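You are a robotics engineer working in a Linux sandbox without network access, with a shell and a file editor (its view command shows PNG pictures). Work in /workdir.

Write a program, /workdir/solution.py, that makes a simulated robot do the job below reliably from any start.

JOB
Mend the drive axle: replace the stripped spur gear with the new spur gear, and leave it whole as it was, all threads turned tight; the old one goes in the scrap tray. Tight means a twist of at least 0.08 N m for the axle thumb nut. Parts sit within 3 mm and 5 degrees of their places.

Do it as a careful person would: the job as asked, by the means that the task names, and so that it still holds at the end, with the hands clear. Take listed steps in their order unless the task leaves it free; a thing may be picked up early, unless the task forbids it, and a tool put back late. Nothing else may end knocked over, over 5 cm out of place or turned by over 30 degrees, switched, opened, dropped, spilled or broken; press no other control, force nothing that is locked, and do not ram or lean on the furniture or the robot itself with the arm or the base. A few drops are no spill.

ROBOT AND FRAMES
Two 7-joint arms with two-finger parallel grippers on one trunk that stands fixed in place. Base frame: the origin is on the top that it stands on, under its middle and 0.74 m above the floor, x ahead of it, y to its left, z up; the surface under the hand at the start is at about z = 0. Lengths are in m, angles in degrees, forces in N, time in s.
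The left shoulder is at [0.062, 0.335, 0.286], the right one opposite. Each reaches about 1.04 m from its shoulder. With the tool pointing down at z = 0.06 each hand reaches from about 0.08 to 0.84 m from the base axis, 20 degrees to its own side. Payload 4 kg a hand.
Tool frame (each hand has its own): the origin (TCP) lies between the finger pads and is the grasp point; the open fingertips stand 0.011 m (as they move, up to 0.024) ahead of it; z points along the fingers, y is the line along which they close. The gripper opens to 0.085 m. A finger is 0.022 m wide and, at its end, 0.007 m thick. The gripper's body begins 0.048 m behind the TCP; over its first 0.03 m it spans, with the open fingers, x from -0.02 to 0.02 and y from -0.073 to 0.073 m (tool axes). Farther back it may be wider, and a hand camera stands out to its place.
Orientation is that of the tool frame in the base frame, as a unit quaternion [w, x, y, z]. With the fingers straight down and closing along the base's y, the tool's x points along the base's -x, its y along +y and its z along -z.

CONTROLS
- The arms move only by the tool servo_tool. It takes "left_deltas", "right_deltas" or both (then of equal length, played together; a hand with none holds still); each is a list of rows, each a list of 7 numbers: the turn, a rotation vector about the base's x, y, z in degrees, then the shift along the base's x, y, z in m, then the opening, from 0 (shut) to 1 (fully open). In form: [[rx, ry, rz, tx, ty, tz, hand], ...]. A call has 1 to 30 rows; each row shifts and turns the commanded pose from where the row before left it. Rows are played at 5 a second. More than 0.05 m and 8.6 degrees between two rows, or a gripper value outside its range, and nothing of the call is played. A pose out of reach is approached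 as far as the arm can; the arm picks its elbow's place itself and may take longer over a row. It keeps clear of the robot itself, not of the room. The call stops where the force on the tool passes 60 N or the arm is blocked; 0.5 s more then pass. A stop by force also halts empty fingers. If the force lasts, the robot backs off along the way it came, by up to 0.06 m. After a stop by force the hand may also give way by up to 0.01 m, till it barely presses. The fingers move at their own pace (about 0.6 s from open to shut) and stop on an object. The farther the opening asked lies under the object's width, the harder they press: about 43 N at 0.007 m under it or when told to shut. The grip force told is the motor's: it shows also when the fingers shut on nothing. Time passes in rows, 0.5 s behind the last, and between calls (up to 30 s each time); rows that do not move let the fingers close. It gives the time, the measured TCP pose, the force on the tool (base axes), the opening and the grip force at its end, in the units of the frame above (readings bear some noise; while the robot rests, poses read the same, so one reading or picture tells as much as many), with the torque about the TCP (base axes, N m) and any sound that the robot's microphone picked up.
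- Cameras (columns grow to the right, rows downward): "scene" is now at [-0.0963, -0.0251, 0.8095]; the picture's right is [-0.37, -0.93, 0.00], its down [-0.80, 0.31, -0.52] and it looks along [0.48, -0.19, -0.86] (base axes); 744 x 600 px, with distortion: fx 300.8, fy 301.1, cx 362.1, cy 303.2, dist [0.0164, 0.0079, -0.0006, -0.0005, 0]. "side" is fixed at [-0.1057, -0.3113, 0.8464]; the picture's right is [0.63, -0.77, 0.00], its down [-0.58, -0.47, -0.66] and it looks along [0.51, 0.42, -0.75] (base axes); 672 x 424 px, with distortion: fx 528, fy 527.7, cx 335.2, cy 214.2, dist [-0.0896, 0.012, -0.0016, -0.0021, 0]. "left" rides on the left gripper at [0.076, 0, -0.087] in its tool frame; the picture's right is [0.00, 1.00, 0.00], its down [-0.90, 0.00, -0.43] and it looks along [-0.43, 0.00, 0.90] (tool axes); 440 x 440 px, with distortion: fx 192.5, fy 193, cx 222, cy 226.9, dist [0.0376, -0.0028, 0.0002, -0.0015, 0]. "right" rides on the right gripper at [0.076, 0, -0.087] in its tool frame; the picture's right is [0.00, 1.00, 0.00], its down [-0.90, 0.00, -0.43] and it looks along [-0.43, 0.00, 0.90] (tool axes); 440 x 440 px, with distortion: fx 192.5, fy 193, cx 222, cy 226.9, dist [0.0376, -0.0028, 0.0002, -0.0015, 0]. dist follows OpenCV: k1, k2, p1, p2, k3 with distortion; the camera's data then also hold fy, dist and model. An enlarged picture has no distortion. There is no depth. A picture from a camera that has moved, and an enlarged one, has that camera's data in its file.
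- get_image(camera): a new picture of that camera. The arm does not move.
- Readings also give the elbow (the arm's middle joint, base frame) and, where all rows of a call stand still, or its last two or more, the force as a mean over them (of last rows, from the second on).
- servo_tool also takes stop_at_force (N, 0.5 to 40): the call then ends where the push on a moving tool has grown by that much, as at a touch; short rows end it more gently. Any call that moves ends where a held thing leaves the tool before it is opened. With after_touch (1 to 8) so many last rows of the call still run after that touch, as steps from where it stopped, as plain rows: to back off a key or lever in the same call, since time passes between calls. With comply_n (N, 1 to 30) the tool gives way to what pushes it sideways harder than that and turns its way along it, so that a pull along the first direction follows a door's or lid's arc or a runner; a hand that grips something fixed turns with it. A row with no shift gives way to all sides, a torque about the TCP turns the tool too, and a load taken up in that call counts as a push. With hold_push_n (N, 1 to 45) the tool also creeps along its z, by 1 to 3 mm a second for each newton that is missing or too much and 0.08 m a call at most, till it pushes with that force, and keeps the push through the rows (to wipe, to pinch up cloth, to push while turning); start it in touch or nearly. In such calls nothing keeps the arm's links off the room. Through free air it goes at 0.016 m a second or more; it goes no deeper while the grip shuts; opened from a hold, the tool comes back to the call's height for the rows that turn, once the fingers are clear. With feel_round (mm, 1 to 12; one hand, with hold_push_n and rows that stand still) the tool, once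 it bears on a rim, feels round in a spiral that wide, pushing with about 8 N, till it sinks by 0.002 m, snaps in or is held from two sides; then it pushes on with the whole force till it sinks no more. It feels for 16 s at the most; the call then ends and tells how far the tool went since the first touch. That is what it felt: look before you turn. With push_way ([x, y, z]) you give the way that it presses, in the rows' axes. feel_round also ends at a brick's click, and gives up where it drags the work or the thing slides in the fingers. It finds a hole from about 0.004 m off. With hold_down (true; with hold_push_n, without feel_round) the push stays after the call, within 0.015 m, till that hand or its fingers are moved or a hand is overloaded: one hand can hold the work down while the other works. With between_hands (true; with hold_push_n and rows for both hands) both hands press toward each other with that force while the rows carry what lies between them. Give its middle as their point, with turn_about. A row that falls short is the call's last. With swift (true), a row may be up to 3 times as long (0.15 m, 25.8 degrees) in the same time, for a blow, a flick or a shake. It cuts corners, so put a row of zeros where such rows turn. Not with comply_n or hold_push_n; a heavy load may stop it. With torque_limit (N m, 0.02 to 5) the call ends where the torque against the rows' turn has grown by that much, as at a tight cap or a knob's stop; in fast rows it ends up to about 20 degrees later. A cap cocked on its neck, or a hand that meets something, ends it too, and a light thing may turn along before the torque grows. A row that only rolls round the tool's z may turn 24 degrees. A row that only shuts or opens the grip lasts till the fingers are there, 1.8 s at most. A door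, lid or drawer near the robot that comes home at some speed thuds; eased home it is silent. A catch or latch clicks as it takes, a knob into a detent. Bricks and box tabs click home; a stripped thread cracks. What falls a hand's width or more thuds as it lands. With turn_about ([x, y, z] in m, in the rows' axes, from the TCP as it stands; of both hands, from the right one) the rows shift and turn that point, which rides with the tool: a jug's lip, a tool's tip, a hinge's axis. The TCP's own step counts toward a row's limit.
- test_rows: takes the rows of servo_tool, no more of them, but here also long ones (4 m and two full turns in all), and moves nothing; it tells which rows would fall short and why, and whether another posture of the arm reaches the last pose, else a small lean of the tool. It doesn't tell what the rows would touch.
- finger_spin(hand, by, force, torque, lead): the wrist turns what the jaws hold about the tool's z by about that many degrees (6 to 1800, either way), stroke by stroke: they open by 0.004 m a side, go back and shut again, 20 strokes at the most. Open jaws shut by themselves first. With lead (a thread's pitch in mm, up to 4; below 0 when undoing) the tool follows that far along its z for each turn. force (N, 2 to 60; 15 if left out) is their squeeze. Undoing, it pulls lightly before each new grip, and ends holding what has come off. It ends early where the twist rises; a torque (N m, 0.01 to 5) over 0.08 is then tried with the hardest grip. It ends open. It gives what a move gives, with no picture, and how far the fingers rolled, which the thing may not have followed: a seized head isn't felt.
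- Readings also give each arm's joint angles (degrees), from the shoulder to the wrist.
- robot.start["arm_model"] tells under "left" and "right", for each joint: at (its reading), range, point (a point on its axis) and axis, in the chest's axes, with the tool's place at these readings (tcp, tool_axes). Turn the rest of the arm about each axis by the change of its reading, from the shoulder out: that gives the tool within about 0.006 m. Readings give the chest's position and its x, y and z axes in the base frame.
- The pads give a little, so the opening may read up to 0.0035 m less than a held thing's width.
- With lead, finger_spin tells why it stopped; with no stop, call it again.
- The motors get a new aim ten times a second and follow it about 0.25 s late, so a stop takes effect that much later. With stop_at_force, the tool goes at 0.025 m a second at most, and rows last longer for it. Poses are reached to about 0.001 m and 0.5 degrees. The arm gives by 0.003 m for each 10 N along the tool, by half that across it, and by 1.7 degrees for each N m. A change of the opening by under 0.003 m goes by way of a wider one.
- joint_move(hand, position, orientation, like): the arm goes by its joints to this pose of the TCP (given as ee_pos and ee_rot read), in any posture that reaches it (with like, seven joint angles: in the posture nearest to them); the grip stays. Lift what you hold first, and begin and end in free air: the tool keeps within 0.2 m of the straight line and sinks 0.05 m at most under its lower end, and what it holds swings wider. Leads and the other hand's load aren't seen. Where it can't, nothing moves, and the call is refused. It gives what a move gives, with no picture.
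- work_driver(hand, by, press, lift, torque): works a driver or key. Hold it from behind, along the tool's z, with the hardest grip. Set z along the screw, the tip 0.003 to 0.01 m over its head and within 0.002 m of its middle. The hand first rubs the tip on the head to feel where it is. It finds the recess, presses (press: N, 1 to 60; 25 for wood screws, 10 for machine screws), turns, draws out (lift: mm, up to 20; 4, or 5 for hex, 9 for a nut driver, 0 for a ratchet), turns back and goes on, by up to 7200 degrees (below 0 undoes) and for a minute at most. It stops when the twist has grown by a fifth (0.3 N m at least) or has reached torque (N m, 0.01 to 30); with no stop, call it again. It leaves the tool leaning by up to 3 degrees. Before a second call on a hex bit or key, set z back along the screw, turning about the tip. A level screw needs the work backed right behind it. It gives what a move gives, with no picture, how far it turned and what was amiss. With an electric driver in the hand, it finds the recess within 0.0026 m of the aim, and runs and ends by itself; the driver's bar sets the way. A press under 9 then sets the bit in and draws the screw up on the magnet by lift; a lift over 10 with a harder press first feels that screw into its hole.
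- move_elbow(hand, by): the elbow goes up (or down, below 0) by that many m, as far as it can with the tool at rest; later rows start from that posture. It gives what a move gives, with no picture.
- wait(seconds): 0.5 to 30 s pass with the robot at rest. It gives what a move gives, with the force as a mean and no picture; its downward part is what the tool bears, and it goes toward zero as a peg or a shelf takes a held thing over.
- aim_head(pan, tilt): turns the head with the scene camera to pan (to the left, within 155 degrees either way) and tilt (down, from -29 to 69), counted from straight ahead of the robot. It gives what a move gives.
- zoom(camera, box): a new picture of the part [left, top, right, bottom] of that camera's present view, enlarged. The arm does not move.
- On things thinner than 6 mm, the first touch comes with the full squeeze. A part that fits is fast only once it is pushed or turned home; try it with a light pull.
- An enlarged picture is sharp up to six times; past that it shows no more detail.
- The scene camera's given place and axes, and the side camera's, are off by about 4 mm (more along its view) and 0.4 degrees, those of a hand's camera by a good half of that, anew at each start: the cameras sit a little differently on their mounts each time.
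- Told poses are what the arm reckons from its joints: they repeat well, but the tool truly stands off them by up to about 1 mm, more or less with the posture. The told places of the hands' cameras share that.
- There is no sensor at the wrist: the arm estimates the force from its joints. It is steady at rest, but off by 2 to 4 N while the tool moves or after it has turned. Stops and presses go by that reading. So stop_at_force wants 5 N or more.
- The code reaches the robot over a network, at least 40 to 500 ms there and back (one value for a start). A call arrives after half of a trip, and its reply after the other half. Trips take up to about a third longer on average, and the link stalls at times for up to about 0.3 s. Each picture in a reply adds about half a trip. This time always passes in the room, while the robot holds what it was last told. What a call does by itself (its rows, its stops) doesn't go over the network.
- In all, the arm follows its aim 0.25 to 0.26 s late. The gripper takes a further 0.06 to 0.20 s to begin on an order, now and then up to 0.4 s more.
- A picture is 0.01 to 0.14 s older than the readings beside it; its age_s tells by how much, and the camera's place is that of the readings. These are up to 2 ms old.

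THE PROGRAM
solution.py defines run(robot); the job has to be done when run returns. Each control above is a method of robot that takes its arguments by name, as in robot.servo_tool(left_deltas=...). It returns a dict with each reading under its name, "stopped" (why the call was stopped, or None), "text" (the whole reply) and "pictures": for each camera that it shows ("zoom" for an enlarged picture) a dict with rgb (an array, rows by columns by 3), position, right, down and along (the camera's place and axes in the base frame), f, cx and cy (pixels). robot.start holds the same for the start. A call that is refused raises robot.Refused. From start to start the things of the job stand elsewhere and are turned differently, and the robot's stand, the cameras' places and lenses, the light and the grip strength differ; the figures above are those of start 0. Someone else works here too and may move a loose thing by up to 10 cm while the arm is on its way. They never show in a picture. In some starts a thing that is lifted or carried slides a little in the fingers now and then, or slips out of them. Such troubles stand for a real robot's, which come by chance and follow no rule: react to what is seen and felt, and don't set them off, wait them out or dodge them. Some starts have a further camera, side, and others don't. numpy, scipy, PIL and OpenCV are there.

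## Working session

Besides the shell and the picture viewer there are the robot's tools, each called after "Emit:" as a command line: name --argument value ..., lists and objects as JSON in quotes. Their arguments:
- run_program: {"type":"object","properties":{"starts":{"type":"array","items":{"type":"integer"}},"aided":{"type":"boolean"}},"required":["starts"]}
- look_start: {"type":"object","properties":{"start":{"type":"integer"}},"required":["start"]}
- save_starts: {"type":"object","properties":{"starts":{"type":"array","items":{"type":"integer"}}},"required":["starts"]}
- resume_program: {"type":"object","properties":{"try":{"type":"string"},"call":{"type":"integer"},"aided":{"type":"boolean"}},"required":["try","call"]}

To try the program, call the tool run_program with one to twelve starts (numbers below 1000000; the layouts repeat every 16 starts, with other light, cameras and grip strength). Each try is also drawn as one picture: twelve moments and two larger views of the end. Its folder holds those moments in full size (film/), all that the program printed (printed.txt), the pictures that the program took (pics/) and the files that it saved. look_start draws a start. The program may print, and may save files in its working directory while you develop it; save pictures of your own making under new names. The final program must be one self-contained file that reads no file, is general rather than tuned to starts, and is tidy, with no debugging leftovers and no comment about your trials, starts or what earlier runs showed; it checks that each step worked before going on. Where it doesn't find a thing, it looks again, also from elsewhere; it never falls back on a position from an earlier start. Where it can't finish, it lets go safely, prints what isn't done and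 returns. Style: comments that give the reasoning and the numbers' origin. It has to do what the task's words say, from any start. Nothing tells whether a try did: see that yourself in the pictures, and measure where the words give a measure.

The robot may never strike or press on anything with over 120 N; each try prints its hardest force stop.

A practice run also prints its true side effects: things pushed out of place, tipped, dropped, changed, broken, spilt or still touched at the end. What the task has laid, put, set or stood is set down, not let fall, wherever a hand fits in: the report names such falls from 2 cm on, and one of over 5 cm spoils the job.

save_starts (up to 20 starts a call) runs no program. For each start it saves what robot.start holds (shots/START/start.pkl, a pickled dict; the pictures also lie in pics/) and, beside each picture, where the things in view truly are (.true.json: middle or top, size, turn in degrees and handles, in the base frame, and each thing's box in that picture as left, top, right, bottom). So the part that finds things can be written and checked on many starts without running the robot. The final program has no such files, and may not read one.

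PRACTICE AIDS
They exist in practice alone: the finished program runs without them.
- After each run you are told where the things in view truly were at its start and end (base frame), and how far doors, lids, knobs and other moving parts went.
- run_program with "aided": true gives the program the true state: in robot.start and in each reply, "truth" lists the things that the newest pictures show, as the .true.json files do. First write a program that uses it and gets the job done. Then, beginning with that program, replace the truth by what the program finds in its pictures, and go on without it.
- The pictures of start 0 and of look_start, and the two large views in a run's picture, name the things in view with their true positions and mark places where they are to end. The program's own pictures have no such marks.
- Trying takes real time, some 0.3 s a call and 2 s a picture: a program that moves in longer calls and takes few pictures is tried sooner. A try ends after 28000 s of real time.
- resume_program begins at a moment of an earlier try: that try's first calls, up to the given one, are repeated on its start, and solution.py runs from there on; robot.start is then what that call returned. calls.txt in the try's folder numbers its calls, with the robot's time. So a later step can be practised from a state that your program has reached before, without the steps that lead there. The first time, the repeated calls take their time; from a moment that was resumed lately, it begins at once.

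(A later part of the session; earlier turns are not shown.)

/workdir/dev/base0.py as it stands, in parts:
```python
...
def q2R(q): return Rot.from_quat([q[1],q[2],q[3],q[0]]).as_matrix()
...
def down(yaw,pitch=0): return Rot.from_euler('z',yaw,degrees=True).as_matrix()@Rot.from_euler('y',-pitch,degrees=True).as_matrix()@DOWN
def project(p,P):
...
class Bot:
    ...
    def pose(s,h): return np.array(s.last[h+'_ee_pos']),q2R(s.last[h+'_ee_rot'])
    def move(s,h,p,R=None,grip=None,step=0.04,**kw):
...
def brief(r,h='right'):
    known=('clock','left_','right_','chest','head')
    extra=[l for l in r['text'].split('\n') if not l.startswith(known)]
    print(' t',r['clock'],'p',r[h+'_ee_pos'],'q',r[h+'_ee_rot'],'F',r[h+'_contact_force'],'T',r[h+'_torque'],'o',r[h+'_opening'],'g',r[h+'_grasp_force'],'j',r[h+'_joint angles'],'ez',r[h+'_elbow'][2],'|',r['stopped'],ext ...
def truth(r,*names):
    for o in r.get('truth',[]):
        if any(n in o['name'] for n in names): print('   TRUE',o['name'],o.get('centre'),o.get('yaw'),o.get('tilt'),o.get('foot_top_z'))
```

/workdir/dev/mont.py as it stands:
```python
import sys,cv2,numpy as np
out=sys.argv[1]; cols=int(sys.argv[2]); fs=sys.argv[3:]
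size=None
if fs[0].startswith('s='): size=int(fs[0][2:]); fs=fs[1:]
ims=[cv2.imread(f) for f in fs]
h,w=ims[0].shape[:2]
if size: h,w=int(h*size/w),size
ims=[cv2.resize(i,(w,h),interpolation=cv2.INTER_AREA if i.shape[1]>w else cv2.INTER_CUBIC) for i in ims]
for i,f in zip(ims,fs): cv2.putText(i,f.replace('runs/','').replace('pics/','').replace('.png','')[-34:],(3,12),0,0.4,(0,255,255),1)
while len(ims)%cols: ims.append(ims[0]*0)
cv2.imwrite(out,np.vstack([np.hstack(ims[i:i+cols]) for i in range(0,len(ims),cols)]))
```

Emit:
run_program --starts '[0]' --aided true

```text
start 0: the program ran to its end; ended at 318 s after 48 calls; force stops 0; side effects: ax nut is still touched; picture: runs/003_start0/film.png
truly, at the start (base frame, m): new spur gear middle [0.26, 0.032, 0.005], turned 86.0 degrees; foam wheel middle [0.377, -0.07, 0.089], turned -90.0 degrees; thrust cone middle [0.377, -0.07, 0.109], turned -90.0 degrees; axle thumb nut middle [0.377, -0.07, 0.122], turned -90.0 degrees; stripped spur gear middle [0.377, -0.07, 0.055], turned -90.0 degrees; scrap top [0.397, 0.095, 0.004], turned -87.0 degrees; drive axle leaflet middle [0.609, -0.025, 0.133], turned -98.0 degrees; scrap tray middle [0.397, 0.095, 0.013], turned -87.0 degrees; upper wishbone middle [0.38, 0.296, 0.004], turned -94.0 degrees; lower wishbone middle [0.293, 0.326, 0.023], turned -87.0 degrees; cross brace middle [0.462, 0.32, 0.004], turned -85.0 degrees
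truly, at the end (base frame, m): new spur gear middle [0.26, 0.032, 0.005], turned 86.0 degrees; foam wheel middle [0.377, -0.07, 0.089], turned -90.0 degrees; thrust cone middle [0.377, -0.07, 0.109], turned -90.0 degrees; axle thumb nut middle [0.377, -0.07, 0.133], turned 79.0 degrees; stripped spur gear middle [0.377, -0.07, 0.055], turned -90.0 degrees; scrap top [0.397, 0.095, 0.004], turned -87.0 degrees; scrap tray middle [0.397, 0.095, 0.013], turned -87.0 degrees; drive axle leaflet middle [0.609, -0.025, 0.133], turned -98.0 degrees; lower wishbone middle [0.293, 0.326, 0.023], turned -87.0 degrees; riser block middle [0.292, 0.41, 0.004], turned -86.0 degrees; right steering block middle [0.378, 0.386, 0.009], turned -95.0 degrees; upper wishbone middle [0.38, 0.296, 0.004], turned -94.0 degrees; thumb nut middle [0.277, 0.465, 0.006], turned -90.0 degrees; kingpin spring middle [0.452, 0.395, 0.006], turned -90.0 degrees; cross brace middle [0.462, 0.32, 0.004], turned -85.0 degrees; bumper plate middle [0.514, 0.355, 0.004], turned -93.0 degrees
9.7, 'cy': 24.4, 'age_s': 0.023, 'rgb': (440, 440, 3)}
 t 105.3 p [0.3776, -0.0706, 0.1429] q [0.001, 0.71, 0.704, 0.001] F [-0.3, 0.0, 0.5] T [0.04, -0.12, 0.09] o 0.0265 g 0.0 j [16.2, 29.2, -32.4, 106.9, 20.3, 49.4, 30.9] ez 0.6551 | None ['fingers rolled: -360.0', 'strokes: 5']
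   TRUE axle thumb nut [0.377, -0.07, 0.123] -90.0 0 [0.117, 0.128]
 t 146.4 p [0.3776, -0.07, 0.1444] q [0.004, 0.71, 0.705, 0.0] F [-1.1, -1.0, 0.5] T [0.24, -0.13, 0.13] o 0.0265 g 0.0 j [16.3, 29.3, -32.8, 106.6, 20.8, 50.1, 30.3] ez 0.6539 | None ['fingers rolled: -360.0', 'strokes: 4']
   TRUE axle thumb nut [0.377, -0.07, 0.124] -90.0 0 [0.118, 0.129]
 t 185.6 p [0.3776, -0.0703, 0.145] q [0.005, 0.712, 0.702, -0.001] F [-0.3, 0.3, 0.5] T [-0.1, -0.2, 0.13] o 0.0265 g 0.0 j [17.7, 28.8, -30.8, 106.5, 19.5, 50.0, 31.1] ez 0.6559 | None ['fingers rolled: -360.0', 'strokes: 4']
   TRUE axle thumb nut [0.377, -0.07, 0.125] -91.0 0 [0.119, 0.13]
 t 226.0 p [0.3776, -0.0712, 0.1459] q [0.004, 0.714, 0.7, -0.005] F [-1.8, 0.5, -0.2] T [-0.05, -0.21, 0.16] o 0.0265 g 0.0 j [17.6, 29.0, -30.9, 106.0, 19.4, 50.8, 31.0] ez 0.6551 | None ['fingers rolled: -360.0', 'strokes: 4']
   TRUE axle thumb nut [0.377, -0.07, 0.125] -91.0 0 [0.12, 0.131]
 t 266.6 p [0.3777, -0.0702, 0.1468] q [0.006, 0.713, 0.701, -0.007] F [-1.1, -0.6, 0.1] T [0.21, -0.13, 0.2] o 0.0265 g 0.1 j [18.2, 29.0, -30.4, 105.7, 19.2, 51.3, 31.1] ez 0.6551 | None ['fingers rolled: -360.0', 'strokes: 4']
   TRUE axle thumb nut [0.377, -0.07, 0.126] -91.0 0 [0.121, 0.132]
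 t 306.7 p [0.3777, -0.0702, 0.1477] q [0.005, 0.715, 0.699, -0.008] F [0.0, -1.5, 1.4] T [0.36, -0.05, 0.06] o 0.0265 g 0.0 j [17.7, 29.2, -31.2, 105.4, 19.6, 51.7, 30.5] ez 0.6549 | None ['fingers rolled: -360.0', 'strokes: 4']
   TRUE axle thumb nut [0.377, -0.07, 0.127] -91.0 0 [0.121, 0.132]
 t 316.6 p [0.3776, -0.0704, 0.1531] q [-0.008, -0.635, 0.772, -0.006] F [-2.0, -1.7, -4.3] T [0.42, -0.22, -0.26] o 0.0173 g 42.5 j [-4.2, 50.1, -77.0, 104.4, 52.1, 72.0, 170.1] ez 0.561 | it has come off its thread and is still held ['fingers rolled: -170.0', 'strokes: 2', 'stopped: it has come off its thread and is still held']
   TRUE axle thumb nut [0.377, -0.07, 0.133] 79.0 2 [0.127, 0.139]
n1 {'position': array([ 0.3628, -0.1424,  0.2415]), 'right': array([-9.813e-01,  1.925e-01, -6.000e-04]), 'down': array([0.175 , 0.8935, 0.4136]), 'along': array([ 0.0803,  0.4058, -0.9105]), 'f': 1146.2, 'cx': 219.7, 'cy': 47.9, 'age_s': 0.054, 'rgb': (440, 440, 3)}
```

```bash
cd /workdir; cut -c1-300 runs/003_start0/printed.txt | awk 'NR<=2 || (NR>2 && NR<=26 && (NR%4==1||NR%4==2)) || NR==27'; python3 dev/mont.py pics/a.png 4 runs/003_start0/pics/*zoom.png $(ls runs/003_start0/pics/*right.png | sed -n '2p;$p')
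```

```text
 t 3.1 p [0.2997, 0.3495, 0.3902] q [-0.001, 0.708, -0.706, 0.002] F [2.8, -1.0, 2.1] T [0.15, 0.15, -0.07] o 0.0851 g 0.1 j [-5.8, -10.3, -0.5, 100.3, -0.2, 89.8, 95.1] ez 0.7 | None ["left joints allow a turn about the tool's z of: [80.0, -340.0]"]
 t 6.2 p [0.3295, -0.2005, 0.3002] q [-0.001, 0.708, 0.707, 0.0] F [2.1, 0.4, 2.3] T [-0.25, 0.18, 0.12] o 0.0851 g 0.0 j [-8.5, 1.2, -34.2, 107.0, 0.6, 72.1, 64.1] ez 0.7067 | None ["right joints allow a turn about the tool's z of: [240.0, -110.0]"]
 t 12.6 p [0.3304, -0.1994, 0.0243] q [-0.001, 0.708, 0.706, -0.001] F [-0.3, -1.6, -0.9] T [0.32, 0.05, 0.07] o 0.0 g 33.9 j [14.5, 34.0, -14.6, 133.3, 30.7, 15.8, 33.5] ez 0.635 | stopped in row 11 (right hand): the force on the tool changed by as much as was asked; the commanded pose now lies on 
 t 13.9 p [0.3304, -0.1994, 0.0243] q [-0.001, 0.708, 0.706, -0.001] F [-0.3, -1.6, -1.3] T [0.31, 0.09, 0.14] o 0.0 g 34.3 j [14.4, 34.0, -14.6, 133.3, 30.7, 15.8, 33.5] ez 0.635 | None []
 t 19.3 p [0.3299, -0.2005, 0.0246] q [0.003, 0.706, 0.708, 0.0] F [1.3, -0.8, 0.9] T [0.21, 0.38, 0.25] o 0.0167 g 0.1 j [15.3, 33.8, -13.8, 133.7, 31.2, 15.3, 33.0] ez 0.6361 | stopped in row 10 (right hand): the force on the tool changed by as much as was asked; the commanded pose now lies on the
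 t 20.6 p [0.33, -0.2005, 0.0246] q [0.003, 0.706, 0.708, 0.0] F [1.0, -0.8, 0.5] T [0.26, 0.39, 0.3] o 0.0167 g 0.2 j [15.3, 33.8, -13.8, 133.7, 31.2, 15.3, 33.0] ez 0.637 | None []
 t 26.1 p [0.3303, -0.1996, 0.0242] q [-0.002, 0.706, 0.708, -0.002] F [-0.8, -0.2, 0.6] T [-0.03, -0.02, 0.12] o 0.0268 g 0.1 j [14.3, 34.1, -14.8, 133.3, 30.8, 15.9, 33.6] ez 0.635 | stopped in row 10 (right hand): the force on the tool changed by as much as was asked; the commanded pose now lies 
 t 27.4 p [0.3303, -0.1996, 0.0242] q [-0.002, 0.706, 0.708, -0.002] F [-1.4, -0.2, 0.5] T [0.0, -0.08, 0.14] o 0.0268 g 0.0 j [14.3, 34.1, -14.8, 133.3, 30.8, 16.0, 33.7] ez 0.6349 | None []
 t 33.5 p [0.3299, -0.1998, 0.0217] q [0.0, 0.706, 0.708, 0.004] F [-0.4, 0.1, 4.2] T [0.08, -0.04, 0.54] o 0.0481 g 0.6 j [15.4, 34.2, -13.3, 134.1, 31.7, 14.1, 32.9] ez 0.6349 | stopped in row 13 (right hand): the force on the tool changed by as much as was asked; the commanded pose now lies on th
 t 34.8 p [0.3299, -0.1998, 0.0217] q [0.0, 0.706, 0.708, 0.004] F [-0.5, 0.1, 3.9] T [0.05, -0.06, 0.5] o 0.0481 g 0.1 j [15.4, 34.1, -13.3, 134.1, 31.7, 14.0, 32.9] ez 0.6349 | None []
 t 41.4 p [0.3298, -0.2004, 0.0192] q [0.002, 0.709, 0.705, -0.001] F [-1.7, -0.5, 2.3] T [0.19, -0.53, 0.24] o 0.0599 g 0.1 j [16.1, 34.6, -12.8, 133.8, 31.7, 14.2, 32.2] ez 0.6331 | stopped in row 15 (right hand): the force on the tool changed by as much as was asked; the commanded pose now lies o
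 t 42.7 p [0.3298, -0.2004, 0.0192] q [0.002, 0.709, 0.705, -0.001] F [-1.9, -0.2, 2.0] T [0.08, -0.54, 0.17] o 0.0599 g 0.1 j [16.1, 34.6, -12.7, 133.9, 31.7, 14.2, 32.2] ez 0.6331 | None []
 t 51.0 p [0.3298, -0.1998, 0.0113] q [-0.001, 0.707, 0.708, 0.0] F [-1.5, -1.3, 2.3] T [0.31, -0.25, -0.01] o 0.0851 g 0.1 j [16.8, 36.0, -11.6, 133.9, 32.5, 12.6, 32.0] ez 0.627 | stopped in row 24 (right hand): the force on the tool changed by as much as was asked; the commanded pose now lies on 
 t 52.4 p [0.33, -0.1998, 0.0113] q [-0.001, 0.707, 0.708, 0.0] F [-1.4, -1.5, 1.9] T [0.33, -0.2, 0.03] o 0.0851 g 0.3 j [16.8, 36.0, -11.6, 133.9, 32.5, 12.6, 32.0] ez 0.6269 | None []
 t 57.9 p [0.3776, -0.07, 0.143] q [0.001, 0.706, 0.708, -0.001] F [0.2, -0.5, 0.9] T [0.28, -0.09, 0.11] o 0.0344 g 0.1 j [15.8, 29.6, -33.1, 106.6, 20.8, 49.9, 30.9] ez 0.6529 | None ["right joints allow a turn about the tool's z of: [290.0, -190.0]"]
```

View /workdir/pics/a.png

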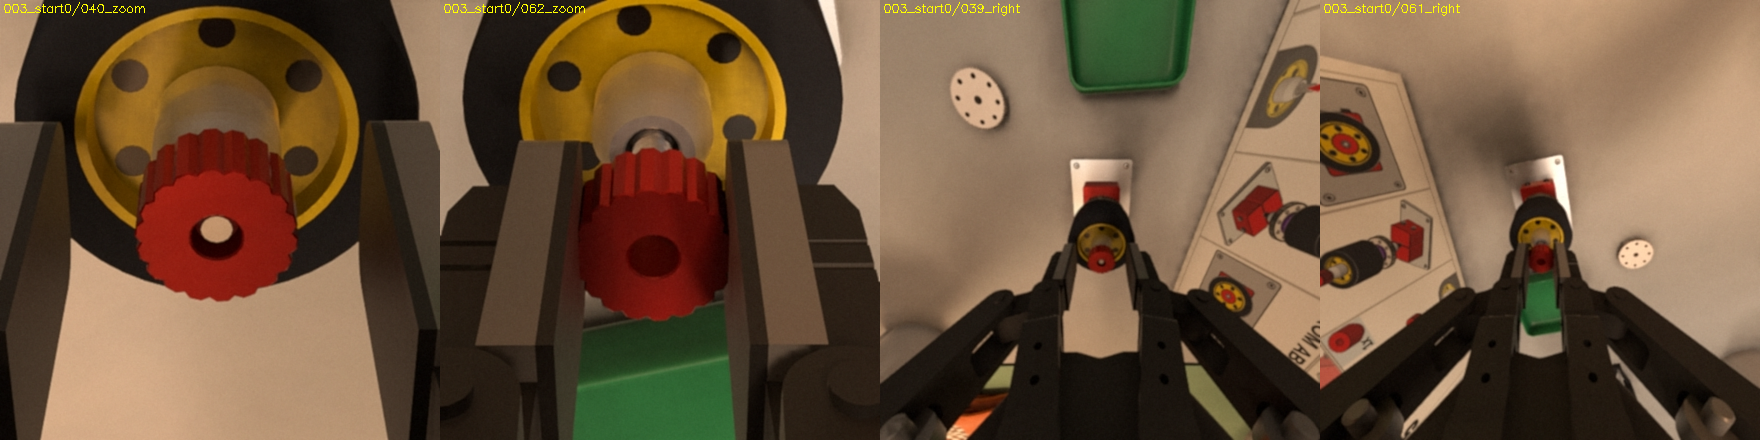

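```bash
cd /workdir; tail -4 runs/003_start0/calls.txt; cat dev/base0.py > solution.py; cat >> solution.py <<'EOF'
def run(robot):
    b=Bot(robot)
    b.move('left',[0.3,0.35,0.39],down(90))
    R=down(-120)
    b.move('right',[0.33,-0.2,0.15],R)
    def rel(r):
        return np.round((np.array(r['right_ee_pos'])-[0.33,-0.2,0.15])*1000,1), np.round(Rot.from_matrix(q2R(r['right_ee_rot'])@R.T).as_rotvec(degrees=True),2), r['right_contact_force']
    print(*rel(b.last))
    print('wait',*rel(robot.wait(seconds=1)))
    for i in range(3): print('zero',*rel(robot.servo_tool(right_deltas=[[0,0,0,0,0,0,1]])))
    for ax in (0,1,2):
        c=0
        for d in [0.2]*4+[-0.2]*6+[2,-2,10,-10]:
            row=[0,0,0,0,0,0,1]; row[3+ax]=d/1000; c+=d
            print(ax,round(c,1),*rel(robot.servo_tool(right_deltas=[row])))
        print('wait',*rel(robot.wait(seconds=2)))
    c=0
    for d in [0.2]*3+[-0.2]*4+[2,-2]:
        c+=d
        print('rx',round(c,1),*rel(robot.servo_tool(right_deltas=[[d,0,0,0,0,0,1]])))
    print(robot.test_rows(right_deltas=[[0,0,0,-0.3,0.2,0,1],[0,0,-200,0.3,0,0,1]]))
    print(robot.test_rows(right_deltas=[[0,0,0,0.03,0.02,0,1]]))
EOF
```

```text
45 316.6 s finger_spin
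46 316.8 s get_image
47 317.1 s get_image
48 317.4 s zoom
```

Emit:
run_program --starts '[0]'

```text
start 0: the program ran to its end; ended at 68 s after 62 calls; force stops 0; side effects: none; picture: runs/004_start0/film.png
truly, at the start (base frame, m): new spur gear middle [0.26, 0.032, 0.005], turned 86.0 degrees; foam wheel middle [0.377, -0.07, 0.089], turned -90.0 degrees; thrust cone middle [0.377, -0.07, 0.109], turned -90.0 degrees; axle thumb nut middle [0.377, -0.07, 0.122], turned -90.0 degrees; stripped spur gear middle [0.377, -0.07, 0.055], turned -90.0 degrees; scrap top [0.397, 0.095, 0.004], turned -87.0 degrees; drive axle leaflet middle [0.609, -0.025, 0.133], turned -98.0 degrees; scrap tray middle [0.397, 0.095, 0.013], turned -87.0 degrees; upper wishbone middle [0.38, 0.296, 0.004], turned -94.0 degrees; lower wishbone middle [0.293, 0.326, 0.023], turned -87.0 degrees; cross brace middle [0.462, 0.32, 0.004], turned -85.0 degrees
truly, at the end (base frame, m): new spur gear middle [0.26, 0.032, 0.005], turned 86.0 degrees; foam wheel middle [0.377, -0.07, 0.089], turned -90.0 degrees; thrust cone middle [0.377, -0.07, 0.109], turned -90.0 degrees; axle thumb nut middle [0.377, -0.07, 0.122], turned -90.0 degrees; stripped spur gear middle [0.377, -0.07, 0.055], turned -90.0 degrees; scrap top [0.397, 0.095, 0.004], turned -87.0 degrees; drive axle leaflet middle [0.609, -0.025, 0.133], turned -98.0 degrees; scrap tray middle [0.397, 0.095, 0.013], turned -87.0 degrees; lower wishbone middle [0.293, 0.326, 0.023], turned -87.0 degrees; riser block middle [0.292, 0.41, 0.004], turned -86.0 degrees; right steering block middle [0.378, 0.386, 0.009], turned -95.0 degrees; upper wishbone middle [0.38, 0.296, 0.004], turned -94.0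 degrees; thumb nut middle [0.277, 0.465, 0.006], turned -90.0 degrees; kingpin spring middle [0.452, 0.395, 0.006], turned -90.0 degrees; cross brace middle [0.462, 0.32, 0.004], turned -85.0 degrees; bumper plate middle [0.514, 0.355, 0.004], turned -93.0 degrees
-0.1] [-0.16  0.04  0.1 ] [1.9, 0.5, 3.1]
1 0.2 [-0.9 -0.1 -0.1] [-0.16  0.04  0.1 ] [1.7, 0.3, 3.1]
1 0.0 [-0.9 -0.1 -0.1] [-0.16  0.04  0.1 ] [2.0, 0.4, 3.2]
1 -0.2 [-0.9 -0.1 -0.1] [-0.16  0.04  0.1 ] [1.7, 0.6, 3.0]
1 -0.4 [-0.9 -0.1 -0.1] [-0.16  0.04  0.1 ] [1.8, 0.7, 3.0]
1 1.6 [-0.6  0.9 -0.1] [-0.16  0.04  0.1 ] [1.7, 0.7, 2.7]
1 -0.4 [-1.1 -0.9  0.7] [-0.1  -0.06  0.1 ] [1.0, 0.4, 2.8]
1 9.6 [-1.3  8.7  0.7] [-0.26 -0.02  0.1 ] [-1.2, 0.0, 2.8]
1 -0.4 [-0.8 -0.9  0.6] [-0.16  0.04  0.1 ] [-0.2, 1.7, 2.6]
wait [-0.8 -0.7  0.6] [-0.16  0.04  0.1 ] [-0.8, 1.9, 1.9]
2 0.2 [-0.8 -0.7  0.6] [-0.16  0.04  0.1 ] [-0.5, 1.9, 1.8]
2 0.4 [-0.8 -0.7  0.6] [-0.16  0.04  0.1 ] [-0.7, 2.0, 1.9]
2 0.6 [-0.8 -0.7  0.6] [-0.16  0.04  0.1 ] [-0.9, 1.8, 1.8]
2 0.8 [-0.8 -0.8  1.5] [-0.1  -0.06  0.1 ] [1.0, 1.4, 1.3]
2 0.6 [-0.8 -0.8  1.4] [-0.16  0.04  0.1 ] [0.5, 1.4, 1.4]
2 0.4 [-0.7 -0.5  0.5] [-0.16  0.04  0.1 ] [0.1, 2.0, 1.5]
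2 0.2 [-0.7 -0.5  0.6] [-0.16  0.04  0.1 ] [0.6, 1.8, 1.7]
2 0.0 [-0.7 -0.5  0.6] [-0.16  0.04  0.1 ] [0.4, 1.9, 1.5]
2 -0.2 [-0.7 -0.5  0.6] [-0.16  0.04  0.1 ] [0.3, 1.7, 1.7]
2 -0.4 [-0.7 -0.5  0.6] [-0.16  0.04  0.1 ] [0.4, 1.5, 1.5]
2 1.6 [-0.9 -0.7  1.9] [-0.1  -0.06  0.1 ] [-0.2, 1.7, 1.8]
2 -0.4 [-0.9 -0.8 -0.4] [-0.16  0.04  0.1 ] [0.8, 1.1, 3.6]
2 9.6 [-1.  -0.6 10.2] [-0.16  0.04  0.1 ] [2.9, 0.7, 2.0]
2 -0.4 [-1.3 -1.1 -0.2] [-0.16  0.04  0.1 ] [1.1, -0.8, 3.7]
wait [-1.1 -1.1  0.2] [-0.16  0.04  0.1 ] [1.2, 0.1, 2.6]
rx 0.2 [-0.8 -1.   0.2] [ 0.37 -0.18  0.1 ] [0.9, -0.4, 3.4]
rx 0.4 [-0.9 -1.   0. ] [ 0.21 -0.14  0.1 ] [1.1, -0.1, 3.0]
rx 0.6 [-0.9 -1.   0. ] [ 0.21 -0.14  0.1 ] [1.1, -0.2, 2.8]
rx 0.4 [-0.9 -1.   0. ] [ 0.21 -0.14  0.1 ] [1.2, -0.3, 2.8]
rx 0.2 [-0.9 -1.   0. ] [ 0.21 -0.14  0.1 ] [1.1, -0.3, 2.6]
rx 0.0 [-0.9 -1.   0. ] [ 0.21 -0.14  0.1 ] [1.0, 0.1, 2.7]
rx -0.2 [-0.9 -1.   0. ] [-0.21  0.14  0.1 ] [1.3, 0.2, 2.0]
rx 1.8 [-0.9 -1.2  0. ] [ 1.86 -0.25  0.16] [0.7, 0.1, 1.6]
rx -0.2 [-0.9 -1.1 -0.2] [-0.21  0.14  0.1 ] [1.3, -0.6, 4.0]
{'stopped': None, 'text': "right hand would fall short: row 1, 2 (row 1: the arm would meet the robot's body; short by 0.048 m and 0.0 degrees; another posture of the arm reaches the last pose)", 'right hand would fall short': "row 1, 2 (row 1: the arm would meet the robot's body; short by 0.048 m and 0.0 degrees; another posture of the arm reaches the last pose)", 'pictures': {}}
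{'stopped': None, 'text': 'every row is in reach', 'every row is in reach': '', 'pictures': {}}
```

```bash
cd /workdir; cat runs/004_start0/printed.txt | head -50
```

```text
[-0.8 -0.5  0.2] [-0.1  -0.06  0.16] [1.4, 0.7, 2.7]
wait [-0.1 -0.9  0.3] [-0.16  0.04  0.1 ] [0.5, 1.3, 2.7]
zero [-0.1 -0.9  0.3] [-0.16  0.04  0.1 ] [0.7, 1.3, 3.1]
zero [-0.1 -0.9  0.3] [-0.16  0.04  0.1 ] [0.7, 1.5, 3.0]
zero [-0.1 -0.9  0.3] [-0.16  0.04  0.1 ] [0.7, 1.3, 3.1]
0 0.2 [-0.1 -0.9  0.3] [-0.16  0.04  0.1 ] [0.6, 1.1, 2.9]
0 0.4 [-0.1 -0.9  0.3] [-0.16  0.04  0.1 ] [0.7, 1.1, 2.6]
0 0.6 [-0.1 -0.9  0.3] [-0.16  0.04  0.1 ] [0.4, 1.1, 2.6]
0 0.8 [-0.1 -0.9  0.3] [-0.16  0.04  0.1 ] [0.6, 1.1, 2.8]
0 0.6 [-0.1 -0.9  0.3] [-0.16  0.04  0.1 ] [0.6, 1.2, 2.9]
0 0.4 [-0.1 -0.9  0.3] [-0.16  0.04  0.1 ] [0.7, 1.0, 3.1]
0 0.2 [-0.1 -0.9  0.3] [-0.16  0.04  0.1 ] [0.5, 0.9, 3.2]
0 0.0 [-0.1 -0.9  0.3] [-0.16  0.04  0.1 ] [1.0, 1.0, 2.8]
0 -0.2 [-0.1 -0.9  0.3] [-0.16  0.04  0.1 ] [1.0, 1.3, 2.8]
0 -0.4 [-1.1 -0.2  0.4] [-0.16  0.04  0.1 ] [2.2, 0.5, 1.4]
0 1.6 [ 1.1 -0.3  0.4] [-0.16  0.04  0.1 ] [0.4, 0.5, 2.3]
0 -0.4 [-0.7 -0.2  0.2] [-0.16  0.04  0.1 ] [2.5, 0.4, 3.0]
0 9.6 [ 9.6 -0.6  0.4] [-0.16  0.04  0.  ] [-0.2, 1.5, 3.6]
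0 -0.4 [-1.1  0.1 -0.2] [-0.1  -0.06  0.1 ] [3.0, 1.0, 3.1]
wait [-0.9 -0.1 -0.1] [-0.16  0.04  0.1 ] [1.9, 0.8, 3.4]
1 0.2 [-0.9 -0.1 -0.1] [-0.16  0.04  0.1 ] [1.7, 0.9, 3.5]
1 0.4 [-0.9 -0.1 -0.1] [-0.16  0.04  0.1 ] [1.9, 0.9, 3.4]
1 0.6 [-0.9 -0.1 -0.1] [-0.16  0.04  0.1 ] [1.8, 0.6, 3.0]
1 0.8 [-0.9 -0.1 -0.1] [-0.16  0.04  0.1 ] [1.9, 0.5, 2.9]
1 0.6 [-0.9 -0.1 -0.1] [-0.16  0.04  0.1 ] [1.7, 0.3, 3.2]
1 0.4 [-0.9 -0.1 -0.1] [-0.16  0.04  0.1 ] [1.9, 0.5, 3.1]
1 0.2 [-0.9 -0.1 -0.1] [-0.16  0.04  0.1 ] [1.7, 0.3, 3.1]
1 0.0 [-0.9 -0.1 -0.1] [-0.16  0.04  0.1 ] [2.0, 0.4, 3.2]
1 -0.2 [-0.9 -0.1 -0.1] [-0.16  0.04  0.1 ] [1.7, 0.6, 3.0]
1 -0.4 [-0.9 -0.1 -0.1] [-0.16  0.04  0.1 ] [1.8, 0.7, 3.0]
1 1.6 [-0.6  0.9 -0.1] [-0.16  0.04  0.1 ] [1.7, 0.7, 2.7]
1 -0.4 [-1.1 -0.9  0.7] [-0.1  -0.06  0.1 ] [1.0, 0.4, 2.8]
1 9.6 [-1.3  8.7  0.7] [-0.26 -0.02  0.1 ] [-1.2, 0.0, 2.8]
1 -0.4 [-0.8 -0.9  0.6] [-0.16  0.04  0.1 ] [-0.2, 1.7, 2.6]
wait [-0.8 -0.7  0.6] [-0.16  0.04  0.1 ] [-0.8, 1.9, 1.9]
2 0.2 [-0.8 -0.7  0.6] [-0.16  0.04  0.1 ] [-0.5, 1.9, 1.8]
2 0.4 [-0.8 -0.7  0.6] [-0.16  0.04  0.1 ] [-0.7, 2.0, 1.9]
2 0.6 [-0.8 -0.7  0.6] [-0.16  0.04  0.1 ] [-0.9, 1.8, 1.8]
2 0.8 [-0.8 -0.8  1.5] [-0.1  -0.06  0.1 ] [1.0, 1.4, 1.3]
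2 0.6 [-0.8 -0.8  1.4] [-0.16  0.04  0.1 ] [0.5, 1.4, 1.4]
2 0.4 [-0.7 -0.5  0.5] [-0.16  0.04  0.1 ] [0.1, 2.0, 1.5]
2 0.2 [-0.7 -0.5  0.6] [-0.16  0.04  0.1 ] [0.6, 1.8, 1.7]
2 0.0 [-0.7 -0.5  0.6] [-0.16  0.04  0.1 ] [0.4, 1.9, 1.5]
2 -0.2 [-0.7 -0.5  0.6] [-0.16  0.04  0.1 ] [0.3, 1.7, 1.7]
2 -0.4 [-0.7 -0.5  0.6] [-0.16  0.04  0.1 ] [0.4, 1.5, 1.5]
2 1.6 [-0.9 -0.7  1.9] [-0.1  -0.06  0.1 ] [-0.2, 1.7, 1.8]
2 -0.4 [-0.9 -0.8 -0.4] [-0.16  0.04  0.1 ] [0.8, 1.1, 3.6]
2 9.6 [-1.  -0.6 10.2] [-0.16  0.04  0.1 ] [2.9, 0.7, 2.0]
2 -0.4 [-1.3 -1.1 -0.2] [-0.16  0.04  0.1 ] [1.1, -0.8, 3.7]
wait [-1.1 -1.1  0.2] [-0.16  0.04  0.1 ] [1.2, 0.1, 2.6]
```

```bash
cd /workdir; cat >> dev/base0.py <<'EOF'
class Hand:
    def __init__(s,b,h):
        s.b=b;s.r=b.r;s.h=h;s.sync();s.g=min(1,b.last[h+'_opening']/0.085) if b.last[h+'_grasp_force']<5 else 0
    def sync(s): s.p,s.R=s.b.pose(s.h)
    def split(s,R):
        y=R[:,1]; yaw=math.degrees(math.atan2(-y[0],y[1])); mid=-100 if s.h=='right' else 140
        yaw=(yaw-mid+180)%360-180+mid
        return yaw,Rot.from_matrix(down(yaw).T@R).as_rotvec(degrees=True)
    def go(s,p,R=None,g=None,step=0.04,still=0,**kw):
        p=np.array(p,float);R=s.R if R is None else R
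        if g is not None:s.g=g/0.085
        y0,t0=s.split(s.R);y1,t1=s.split(R)
        n=max(1,math.ceil(np.linalg.norm(p-s.p)/step),math.ceil((abs(y1-y0)+np.linalg.norm(t1-t0))/8))
        Rs=[down(y0+(y1-y0)*k/n)@Rot.from_rotvec(t0+(t1-t0)*k/n,degrees=True).as_matrix() for k in range(n+1)]
        rows=[[*map(float,Rot.from_matrix(Rs[k+1]@Rs[k].T).as_rotvec(degrees=True)),*map(float,(p-s.p)/n),s.g] for k in range(n)]+[[0,0,0,0,0,0,s.g]]*still
        s.p,s.R=p,R
        for i in range(0,len(rows),30):
            s.b.last=s.r.servo_tool(**{s.h+'_deltas':rows[i:i+30]},**kw)
            if s.b.last['stopped']: s.sync();break
        return s.b.last
    def grip(s,g): return s.go(s.p,g=g,still=1)
    def z(s,z,**kw): return s.go([*s.p[:2],z],**kw)
def zoom(b,cam,P,half,name):
    pic=dict(b.r.start['pictures'][cam])
    if cam in('left','right'):
        p0,R0=np.array(b.r.start[cam+'_ee_pos']),q2R(b.r.start[cam+'_ee_rot']);p,R=b.pose(cam)
        P=R0@(R.T@(np.array(P)-p))+p0
    u,v=project(pic,P)[0];H,W=pic['rgb'].shape[:2]
    u=min(max(u,half),W-half);v=min(max(v,half),H-half)
    r=b.r.zoom(camera=cam,box=[int(u-half),int(v-half),int(u+half),int(v+half)])
    z=r['pictures']['zoom'];z['state']={k:v for k,v in b.last.items() if k!='pictures'};z['truth']=r.get('truth')
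    pickle.dump(z,open(name+'.pkl','wb'));cv2.imwrite(name+'.png',z['rgb'][:,:,::-1])
    return r
EOF
cat dev/base0.py > solution.py; cat >> solution.py <<'EOF'
def run(robot):
    print(robot.start.keys(), robot.start['pictures'].keys())
    r=robot.wait(seconds=0.5); g=robot.get_image(camera='right'); print(g.keys())
    r['pictures']=g['pictures']; robot.start=r
    b=Bot(robot);H=Hand(b,'right')
    A=np.array([0.3775,-0.0703,0]);R=down(-90)
    H.z(0.19);H.go([0.33,-0.17,0.19],R)
    truth(zoom(b,'right',H.p-[0,0,0.02],37,'nut_held'),'axle thumb')
    H.z(0.035);brief(H.z(0.015,step=0.001,stop_at_force=6));H.grip(0.035);H.z(0.06)
    truth(zoom(b,'right',[0.33,-0.17,0.005],37,'nut_tab'),'axle thumb')
    for name,z,w,spot,zt,half in(('cone',0.132,0.015,[0.27,-0.17],0.04,37),('wheel',0.105,0.052,[0.33,-0.27],0.045,60),('hub',0.0855,0.027,[0.24,-0.1],0.035,40)):
        H.z(0.2);H.go(A+[0,0,0.2],g=w+0.02);H.z(z+0.03)
        zoom(b,'right',A+[0,0,z-0.02],half+10,name+'_on')
        H.z(z,step=0.005,stop_at_force=10);brief(H.grip(0))
        brief(H.z(z+0.03,step=0.003));brief(H.z(0.2,step=0.01))
        H.go([*spot,0.2]);H.z(zt+0.02)
        truth(zoom(b,'right',H.p-[0,0,0.015],half,name+'_held'),name)
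        H.z(zt);brief(H.z(zt-0.025,step=0.001,stop_at_force=6));H.grip(w+0.02);H.z(zt+0.025)
        truth(zoom(b,'right',[*spot,0.01],half,name+'_tab'),name)
    H.z(0.2);H.go(A+[0,0,0.2],g=0.07);H.z(0.15)
    zoom(b,'right',A+[0,0,0.115],37,'tip')
    zoom(b,'right',A+[0,0,0.085],70,'gear_on')
    H.z(0.09);brief(H.z(0.07,step=0.001,stop_at_force=6))
    robot.get_image(camera='right')
    H.z(0.15)
EOF
```

```text
(no output)
```

Emit:
resume_program --try "003_start0" --call 45 --aided true

```text
start 0: the program ran to its end; ended at 420 s after 67 calls; force stops 0; side effects: none; picture: runs/005_start0/film.png
truly, at the start (base frame, m): new spur gear middle [0.26, 0.032, 0.005], turned 86.0 degrees; foam wheel middle [0.377, -0.07, 0.089], turned -90.0 degrees; thrust cone middle [0.377, -0.07, 0.109], turned -90.0 degrees; axle thumb nut middle [0.377, -0.07, 0.122], turned -90.0 degrees; stripped spur gear middle [0.377, -0.07, 0.055], turned -90.0 degrees; scrap top [0.397, 0.095, 0.004], turned -87.0 degrees; drive axle leaflet middle [0.609, -0.025, 0.133], turned -98.0 degrees; scrap tray middle [0.397, 0.095, 0.013], turned -87.0 degrees; upper wishbone middle [0.38, 0.296, 0.004], turned -94.0 degrees; lower wishbone middle [0.293, 0.326, 0.023], turned -87.0 degrees; cross brace middle [0.462, 0.32, 0.004], turned -85.0 degrees
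truly, at the end (base frame, m): new spur gear middle [0.26, 0.032, 0.005], turned 86.0 degrees; drive hub middle [0.239, -0.101, 0.01], turned -90.0 degrees; foam wheel middle [0.33, -0.27, 0.017], turned -90.0 degrees; thrust cone middle [0.268, -0.17, 0.007], turned -90.0 degrees; axle thumb nut middle [0.329, -0.169, 0.006], turned -90.0 degrees; stripped spur gear middle [0.377, -0.07, 0.055], turned -90.0 degrees; scrap top [0.397, 0.095, 0.004], turned -87.0 degrees; scrap tray middle [0.397, 0.095, 0.013], turned -87.0 degrees; drive axle leaflet middle [0.609, -0.025, 0.133], turned -98.0 degrees; lower wishbone middle [0.293, 0.326, 0.023], turned -87.0 degrees; riser block middle [0.292, 0.41, 0.004], turned -86.0 degrees; right steering block middle [0.378, 0.386, 0.009], turned -95.0 degrees; upper wishbone middle [0.38, 0.296, 0.004], turned -94.0 degrees; thumb nut middle [0.277, 0.465, 0.006], turned -90.0 degrees; kingpin spring middle [0.452, 0.395, 0.006], turned -90.0 degrees; cross brace middle [0.462, 0.32, 0.004], turned -85.0 degrees
(right hand): the force on the tool changed by as much as was asked; the commanded pose now lies on the row's line, as far along as the tool got ["right joints allow a turn about the tool's z of: [330.0, -180.0]", "stopped in row 15 (right hand): the force on the tool changed by as much as was asked; the commanded pose now lies on the row's line, as far along as the tool got"]
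   TRUE foam wheel [0.33, -0.27, 0.017] -90.0 0 [0.0, 0.034]
 t 391.4 p [0.3779, -0.0686, 0.0881] q [0.001, 0.708, 0.706, 0.002] F [-1.1, 2.2, 6.2] T [-0.14, -0.37, -0.01] o 0.0173 g 43.3 j [12.7, 37.8, -39.2, 110.1, 34.1, 44.0, 18.6] ez 0.6211 | None ["right joints allow a turn about the tool's z of: [290.0, -190.0]"]
 t 394.1 p [0.3775, -0.0693, 0.1143] q [0.0, 0.708, 0.706, 0.003] F [-0.3, 2.5, -2.2] T [0.3, -0.3, -0.13] o 0.0173 g 42.7 j [10.8, 35.2, -41.6, 108.6, 31.2, 47.8, 21.1] ez 0.632 | None ["right joints allow a turn about the tool's z of: [290.0, -190.0]"]
 t 396.6 p [0.3774, -0.0702, 0.1999] q [0.0, 0.708, 0.706, 0.001] F [0.0, 0.7, -1.7] T [-0.02, -0.04, -0.15] o 0.0173 g 42.8 j [6.3, 27.8, -47.2, 101.4, 23.1, 60.9, 28.2] ez 0.66 | None ["right joints allow a turn about the tool's z of: [230.0, -190.0]"]
   TRUE drive hub [0.239, -0.101, 0.036] -90.0 0 [0.027, 0.046]
 t 403.9 p [0.2399, -0.0996, 0.0281] q [0.001, 0.708, 0.706, 0.001] F [0.2, 1.2, -0.3] T [-0.32, 0.13, -0.04] o 0.0173 g 42.5 j [33.6, 34.7, -24.5, 134.6, 47.1, 18.9, -9.8] ez 0.6328 | stopped in row 10 (right hand): the force on the tool changed by as much as was asked; the commanded pose now lies on the row's line, as far along as the tool got ["right joints allow a turn about the tool's z of: [290.0, -220.0]", "stopped in row 10 (right hand): the force on the tool changed by as much as was asked; the commanded pose now lies on the row's line, as far along as the tool got"]
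   TRUE drive hub [0.239, -0.101, 0.01] -90.0 0 [0.0, 0.019]
 t 417.7 p [0.3776, -0.0706, 0.0782] q [0.001, 0.708, 0.706, 0.001] F [2.1, -1.2, 2.0] T [0.16, 0.61, -0.13] o 0.0704 g 0.1 j [13.1, 38.8, -38.3, 110.7, 35.1, 42.6, 17.9] ez 0.6161 | stopped in row 14 (right hand): the force on the tool changed by as much as was asked; the commanded pose now lies on the row's line, as far along as the tool got ["right joints allow a turn about the tool's z of: [290.0, -190.0]", "stopped in row 14 (right hand): the force on the tool changed by as much as was asked; the commanded pose now lies on the row's line, as far along as the tool got"]
```

```bash
cd /workdir; ls runs; d=$(ls -d runs/005*); cut -c1-260 $d/printed.txt | head -24; cd $d; python3 ../../dev/mont.py ../../pics/a.png 4 nut_held.png nut_tab.png cone_on.png cone_held.png cone_tab.png wheel_on.png wheel_held.png hub_on.png hub_held.png hub_tab.png tip.png gear_on.png
```

```text
002_start0
003_start0
004_start0
005_start0
dict_keys(['stopped', 'text', 'clock', 'left_ee_pos', 'left_ee_rot', 'left_contact_force', 'left_torque', 'left_opening', 'left_grasp_force', 'left_joint angles', 'left_elbow', 'right_ee_pos', 'right_ee_rot', 'right_contact_force', 'right_torque', 'right_openi
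dict_keys(['stopped', 'text', 'taken', 'truth', 'pictures'])
   TRUE axle thumb nut [0.329, -0.169, 0.169] -90.0 1 [0.164, 0.175]
 t 330.0 p [0.3297, -0.1692, 0.0262] q [0.001, 0.705, 0.709, 0.001] F [1.2, -0.3, 1.8] T [-0.01, 0.18, 0.18] o 0.0173 g 43.0 j [13.3, 35.8, -23.4, 130.8, 41.5, 20.5, 18.1] ez 0.6289 | stopped in row 12 (right hand): the force on the tool changed by as much as 
   TRUE axle thumb nut [0.329, -0.169, 0.006] -90.0 0 [0.0, 0.011]
 t 341.0 p [0.3773, -0.0709, 0.1316] q [0.001, 0.708, 0.706, 0.001] F [4.1, 1.5, 2.6] T [-0.36, 0.35, -0.08] o 0.0157 g 43.6 j [11.7, 32.5, -39.6, 107.5, 26.8, 49.5, 25.1] ez 0.643 | None ["right joints allow a turn about the tool's z of: [290.0, -190.0]"]
 t 343.8 p [0.3767, -0.0705, 0.1622] q [-0.001, 0.708, 0.706, 0.001] F [0.8, 1.4, 0.7] T [-0.26, 0.1, -0.33] o 0.0157 g 41.9 j [10.1, 29.7, -41.6, 105.1, 23.9, 54.2, 27.5] ez 0.6529 | None ["right joints allow a turn about the tool's z of: [290.0, -190.0]"]
 t 345.3 p [0.3768, -0.0703, 0.2004] q [-0.001, 0.708, 0.706, 0.001] F [0.5, 1.6, -0.2] T [-0.49, 0.08, -0.27] o 0.0157 g 42.7 j [7.6, 27.0, -44.9, 101.5, 21.5, 60.4, 29.5] ez 0.6629 | None ["right joints allow a turn about the tool's z of: [230.0, -190.0]"]
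   TRUE thrust cone [0.269, -0.169, 0.038] -90.0 1 [0.031, 0.045]
 t 353.1 p [0.2692, -0.1704, 0.0295] q [0.0, 0.708, 0.706, 0.0] F [1.4, 0.6, 1.2] T [0.11, 0.21, 0.0] o 0.0157 g 43.6 j [23.5, 32.0, -18.0, 139.9, 45.6, 13.3, 6.1] ez 0.6441 | stopped in row 14 (right hand): the force on the tool changed by as much as was aske
   TRUE thrust cone [0.268, -0.17, 0.007] -90.0 0 [0.0, 0.014]
 t 366.5 p [0.3777, -0.0701, 0.1047] q [0.0, 0.708, 0.706, 0.0] F [0.6, -0.6, -2.1] T [-0.06, 0.05, 0.05] o 0.0517 g 42.3 j [12.5, 35.6, -38.9, 109.1, 30.6, 46.0, 21.8] ez 0.63 | None ["right joints allow a turn about the tool's z of: [290.0, -190.0]"]
 t 369.4 p [0.3782, -0.0698, 0.1351] q [0.001, 0.708, 0.706, 0.001] F [-0.5, 0.1, -5.4] T [-0.12, 0.05, -0.39] o 0.0517 g 42.3 j [10.0, 33.1, -42.4, 107.0, 28.4, 50.8, 23.6] ez 0.641 | None ["right joints allow a turn about the tool's z of: [290.0, -190.0]"]
 t 371.6 p [0.3786, -0.07, 0.2003] q [-0.001, 0.708, 0.706, 0.001] F [-0.8, -0.6, -4.5] T [0.0, -0.11, -0.25] o 0.0517 g 43.1 j [6.8, 27.6, -46.3, 101.3, 22.5, 60.7, 28.8] ez 0.661 | None ["right joints allow a turn about the tool's z of: [230.0, -190.0]"]
   TRUE foam wheel [0.33, -0.27, 0.049] -90.0 1 [0.032, 0.066]
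 t 380.1 p [0.3308, -0.2703, 0.033] q [0.001, 0.708, 0.706, 0.001] F [1.4, -0.9, 2.0] T [0.03, 0.34, -0.03] o 0.0517 g 42.3 j [-4.3, 32.5, -21.9, 137.1, 44.2, 16.8, 32.5] ez 0.6423 | stopped in row 15 (right hand): the force on the tool changed by as much as w
   TRUE foam wheel [0.33, -0.27, 0.017] -90.0 0 [0.0, 0.034]
 t 391.4 p [0.3779, -0.0686, 0.0881] q [0.001, 0.708, 0.706, 0.002] F [-1.1, 2.2, 6.2] T [-0.14, -0.37, -0.01] o 0.0173 g 43.3 j [12.7, 37.8, -39.2, 110.1, 34.1, 44.0, 18.6] ez 0.6211 | None ["right joints allow a turn about the tool's z of: [290.0, -190.0]"]
 t 394.1 p [0.3775, -0.0693, 0.1143] q [0.0, 0.708, 0.706, 0.003] F [-0.3, 2.5, -2.2] T [0.3, -0.3, -0.13] o 0.0173 g 42.7 j [10.8, 35.2, -41.6, 108.6, 31.2, 47.8, 21.1] ez 0.632 | None ["right joints allow a turn about the tool's z of: [290.0, -190.0]"]
 t 396.6 p [0.3774, -0.0702, 0.1999] q [0.0, 0.708, 0.706, 0.001] F [0.0, 0.7, -1.7] T [-0.02, -0.04, -0.15] o 0.0173 g 42.8 j [6.3, 27.8, -47.2, 101.4, 23.1, 60.9, 28.2] ez 0.66 | None ["right joints allow a turn about the tool's z of: [230.0, -190.0]"]
   TRUE drive hub [0.239, -0.101, 0.036] -90.0 0 [0.027, 0.046]
 t 403.9 p [0.2399, -0.0996, 0.0281] q [0.001, 0.708, 0.706, 0.001] F [0.2, 1.2, -0.3] T [-0.32, 0.13, -0.04] o 0.0173 g 42.5 j [33.6, 34.7, -24.5, 134.6, 47.1, 18.9, -9.8] ez 0.6328 | stopped in row 10 (right hand): the force on the tool changed by as much as
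   TRUE drive hub [0.239, -0.101, 0.01] -90.0 0 [0.0, 0.019]
 t 417.7 p [0.3776, -0.0706, 0.0782] q [0.001, 0.708, 0.706, 0.001] F [2.1, -1.2, 2.0] T [0.16, 0.61, -0.13] o 0.0704 g 0.1 j [13.1, 38.8, -38.3, 110.7, 35.1, 42.6, 17.9] ez 0.6161 | stopped in row 14 (right hand): the force on the tool changed by as much as w
```

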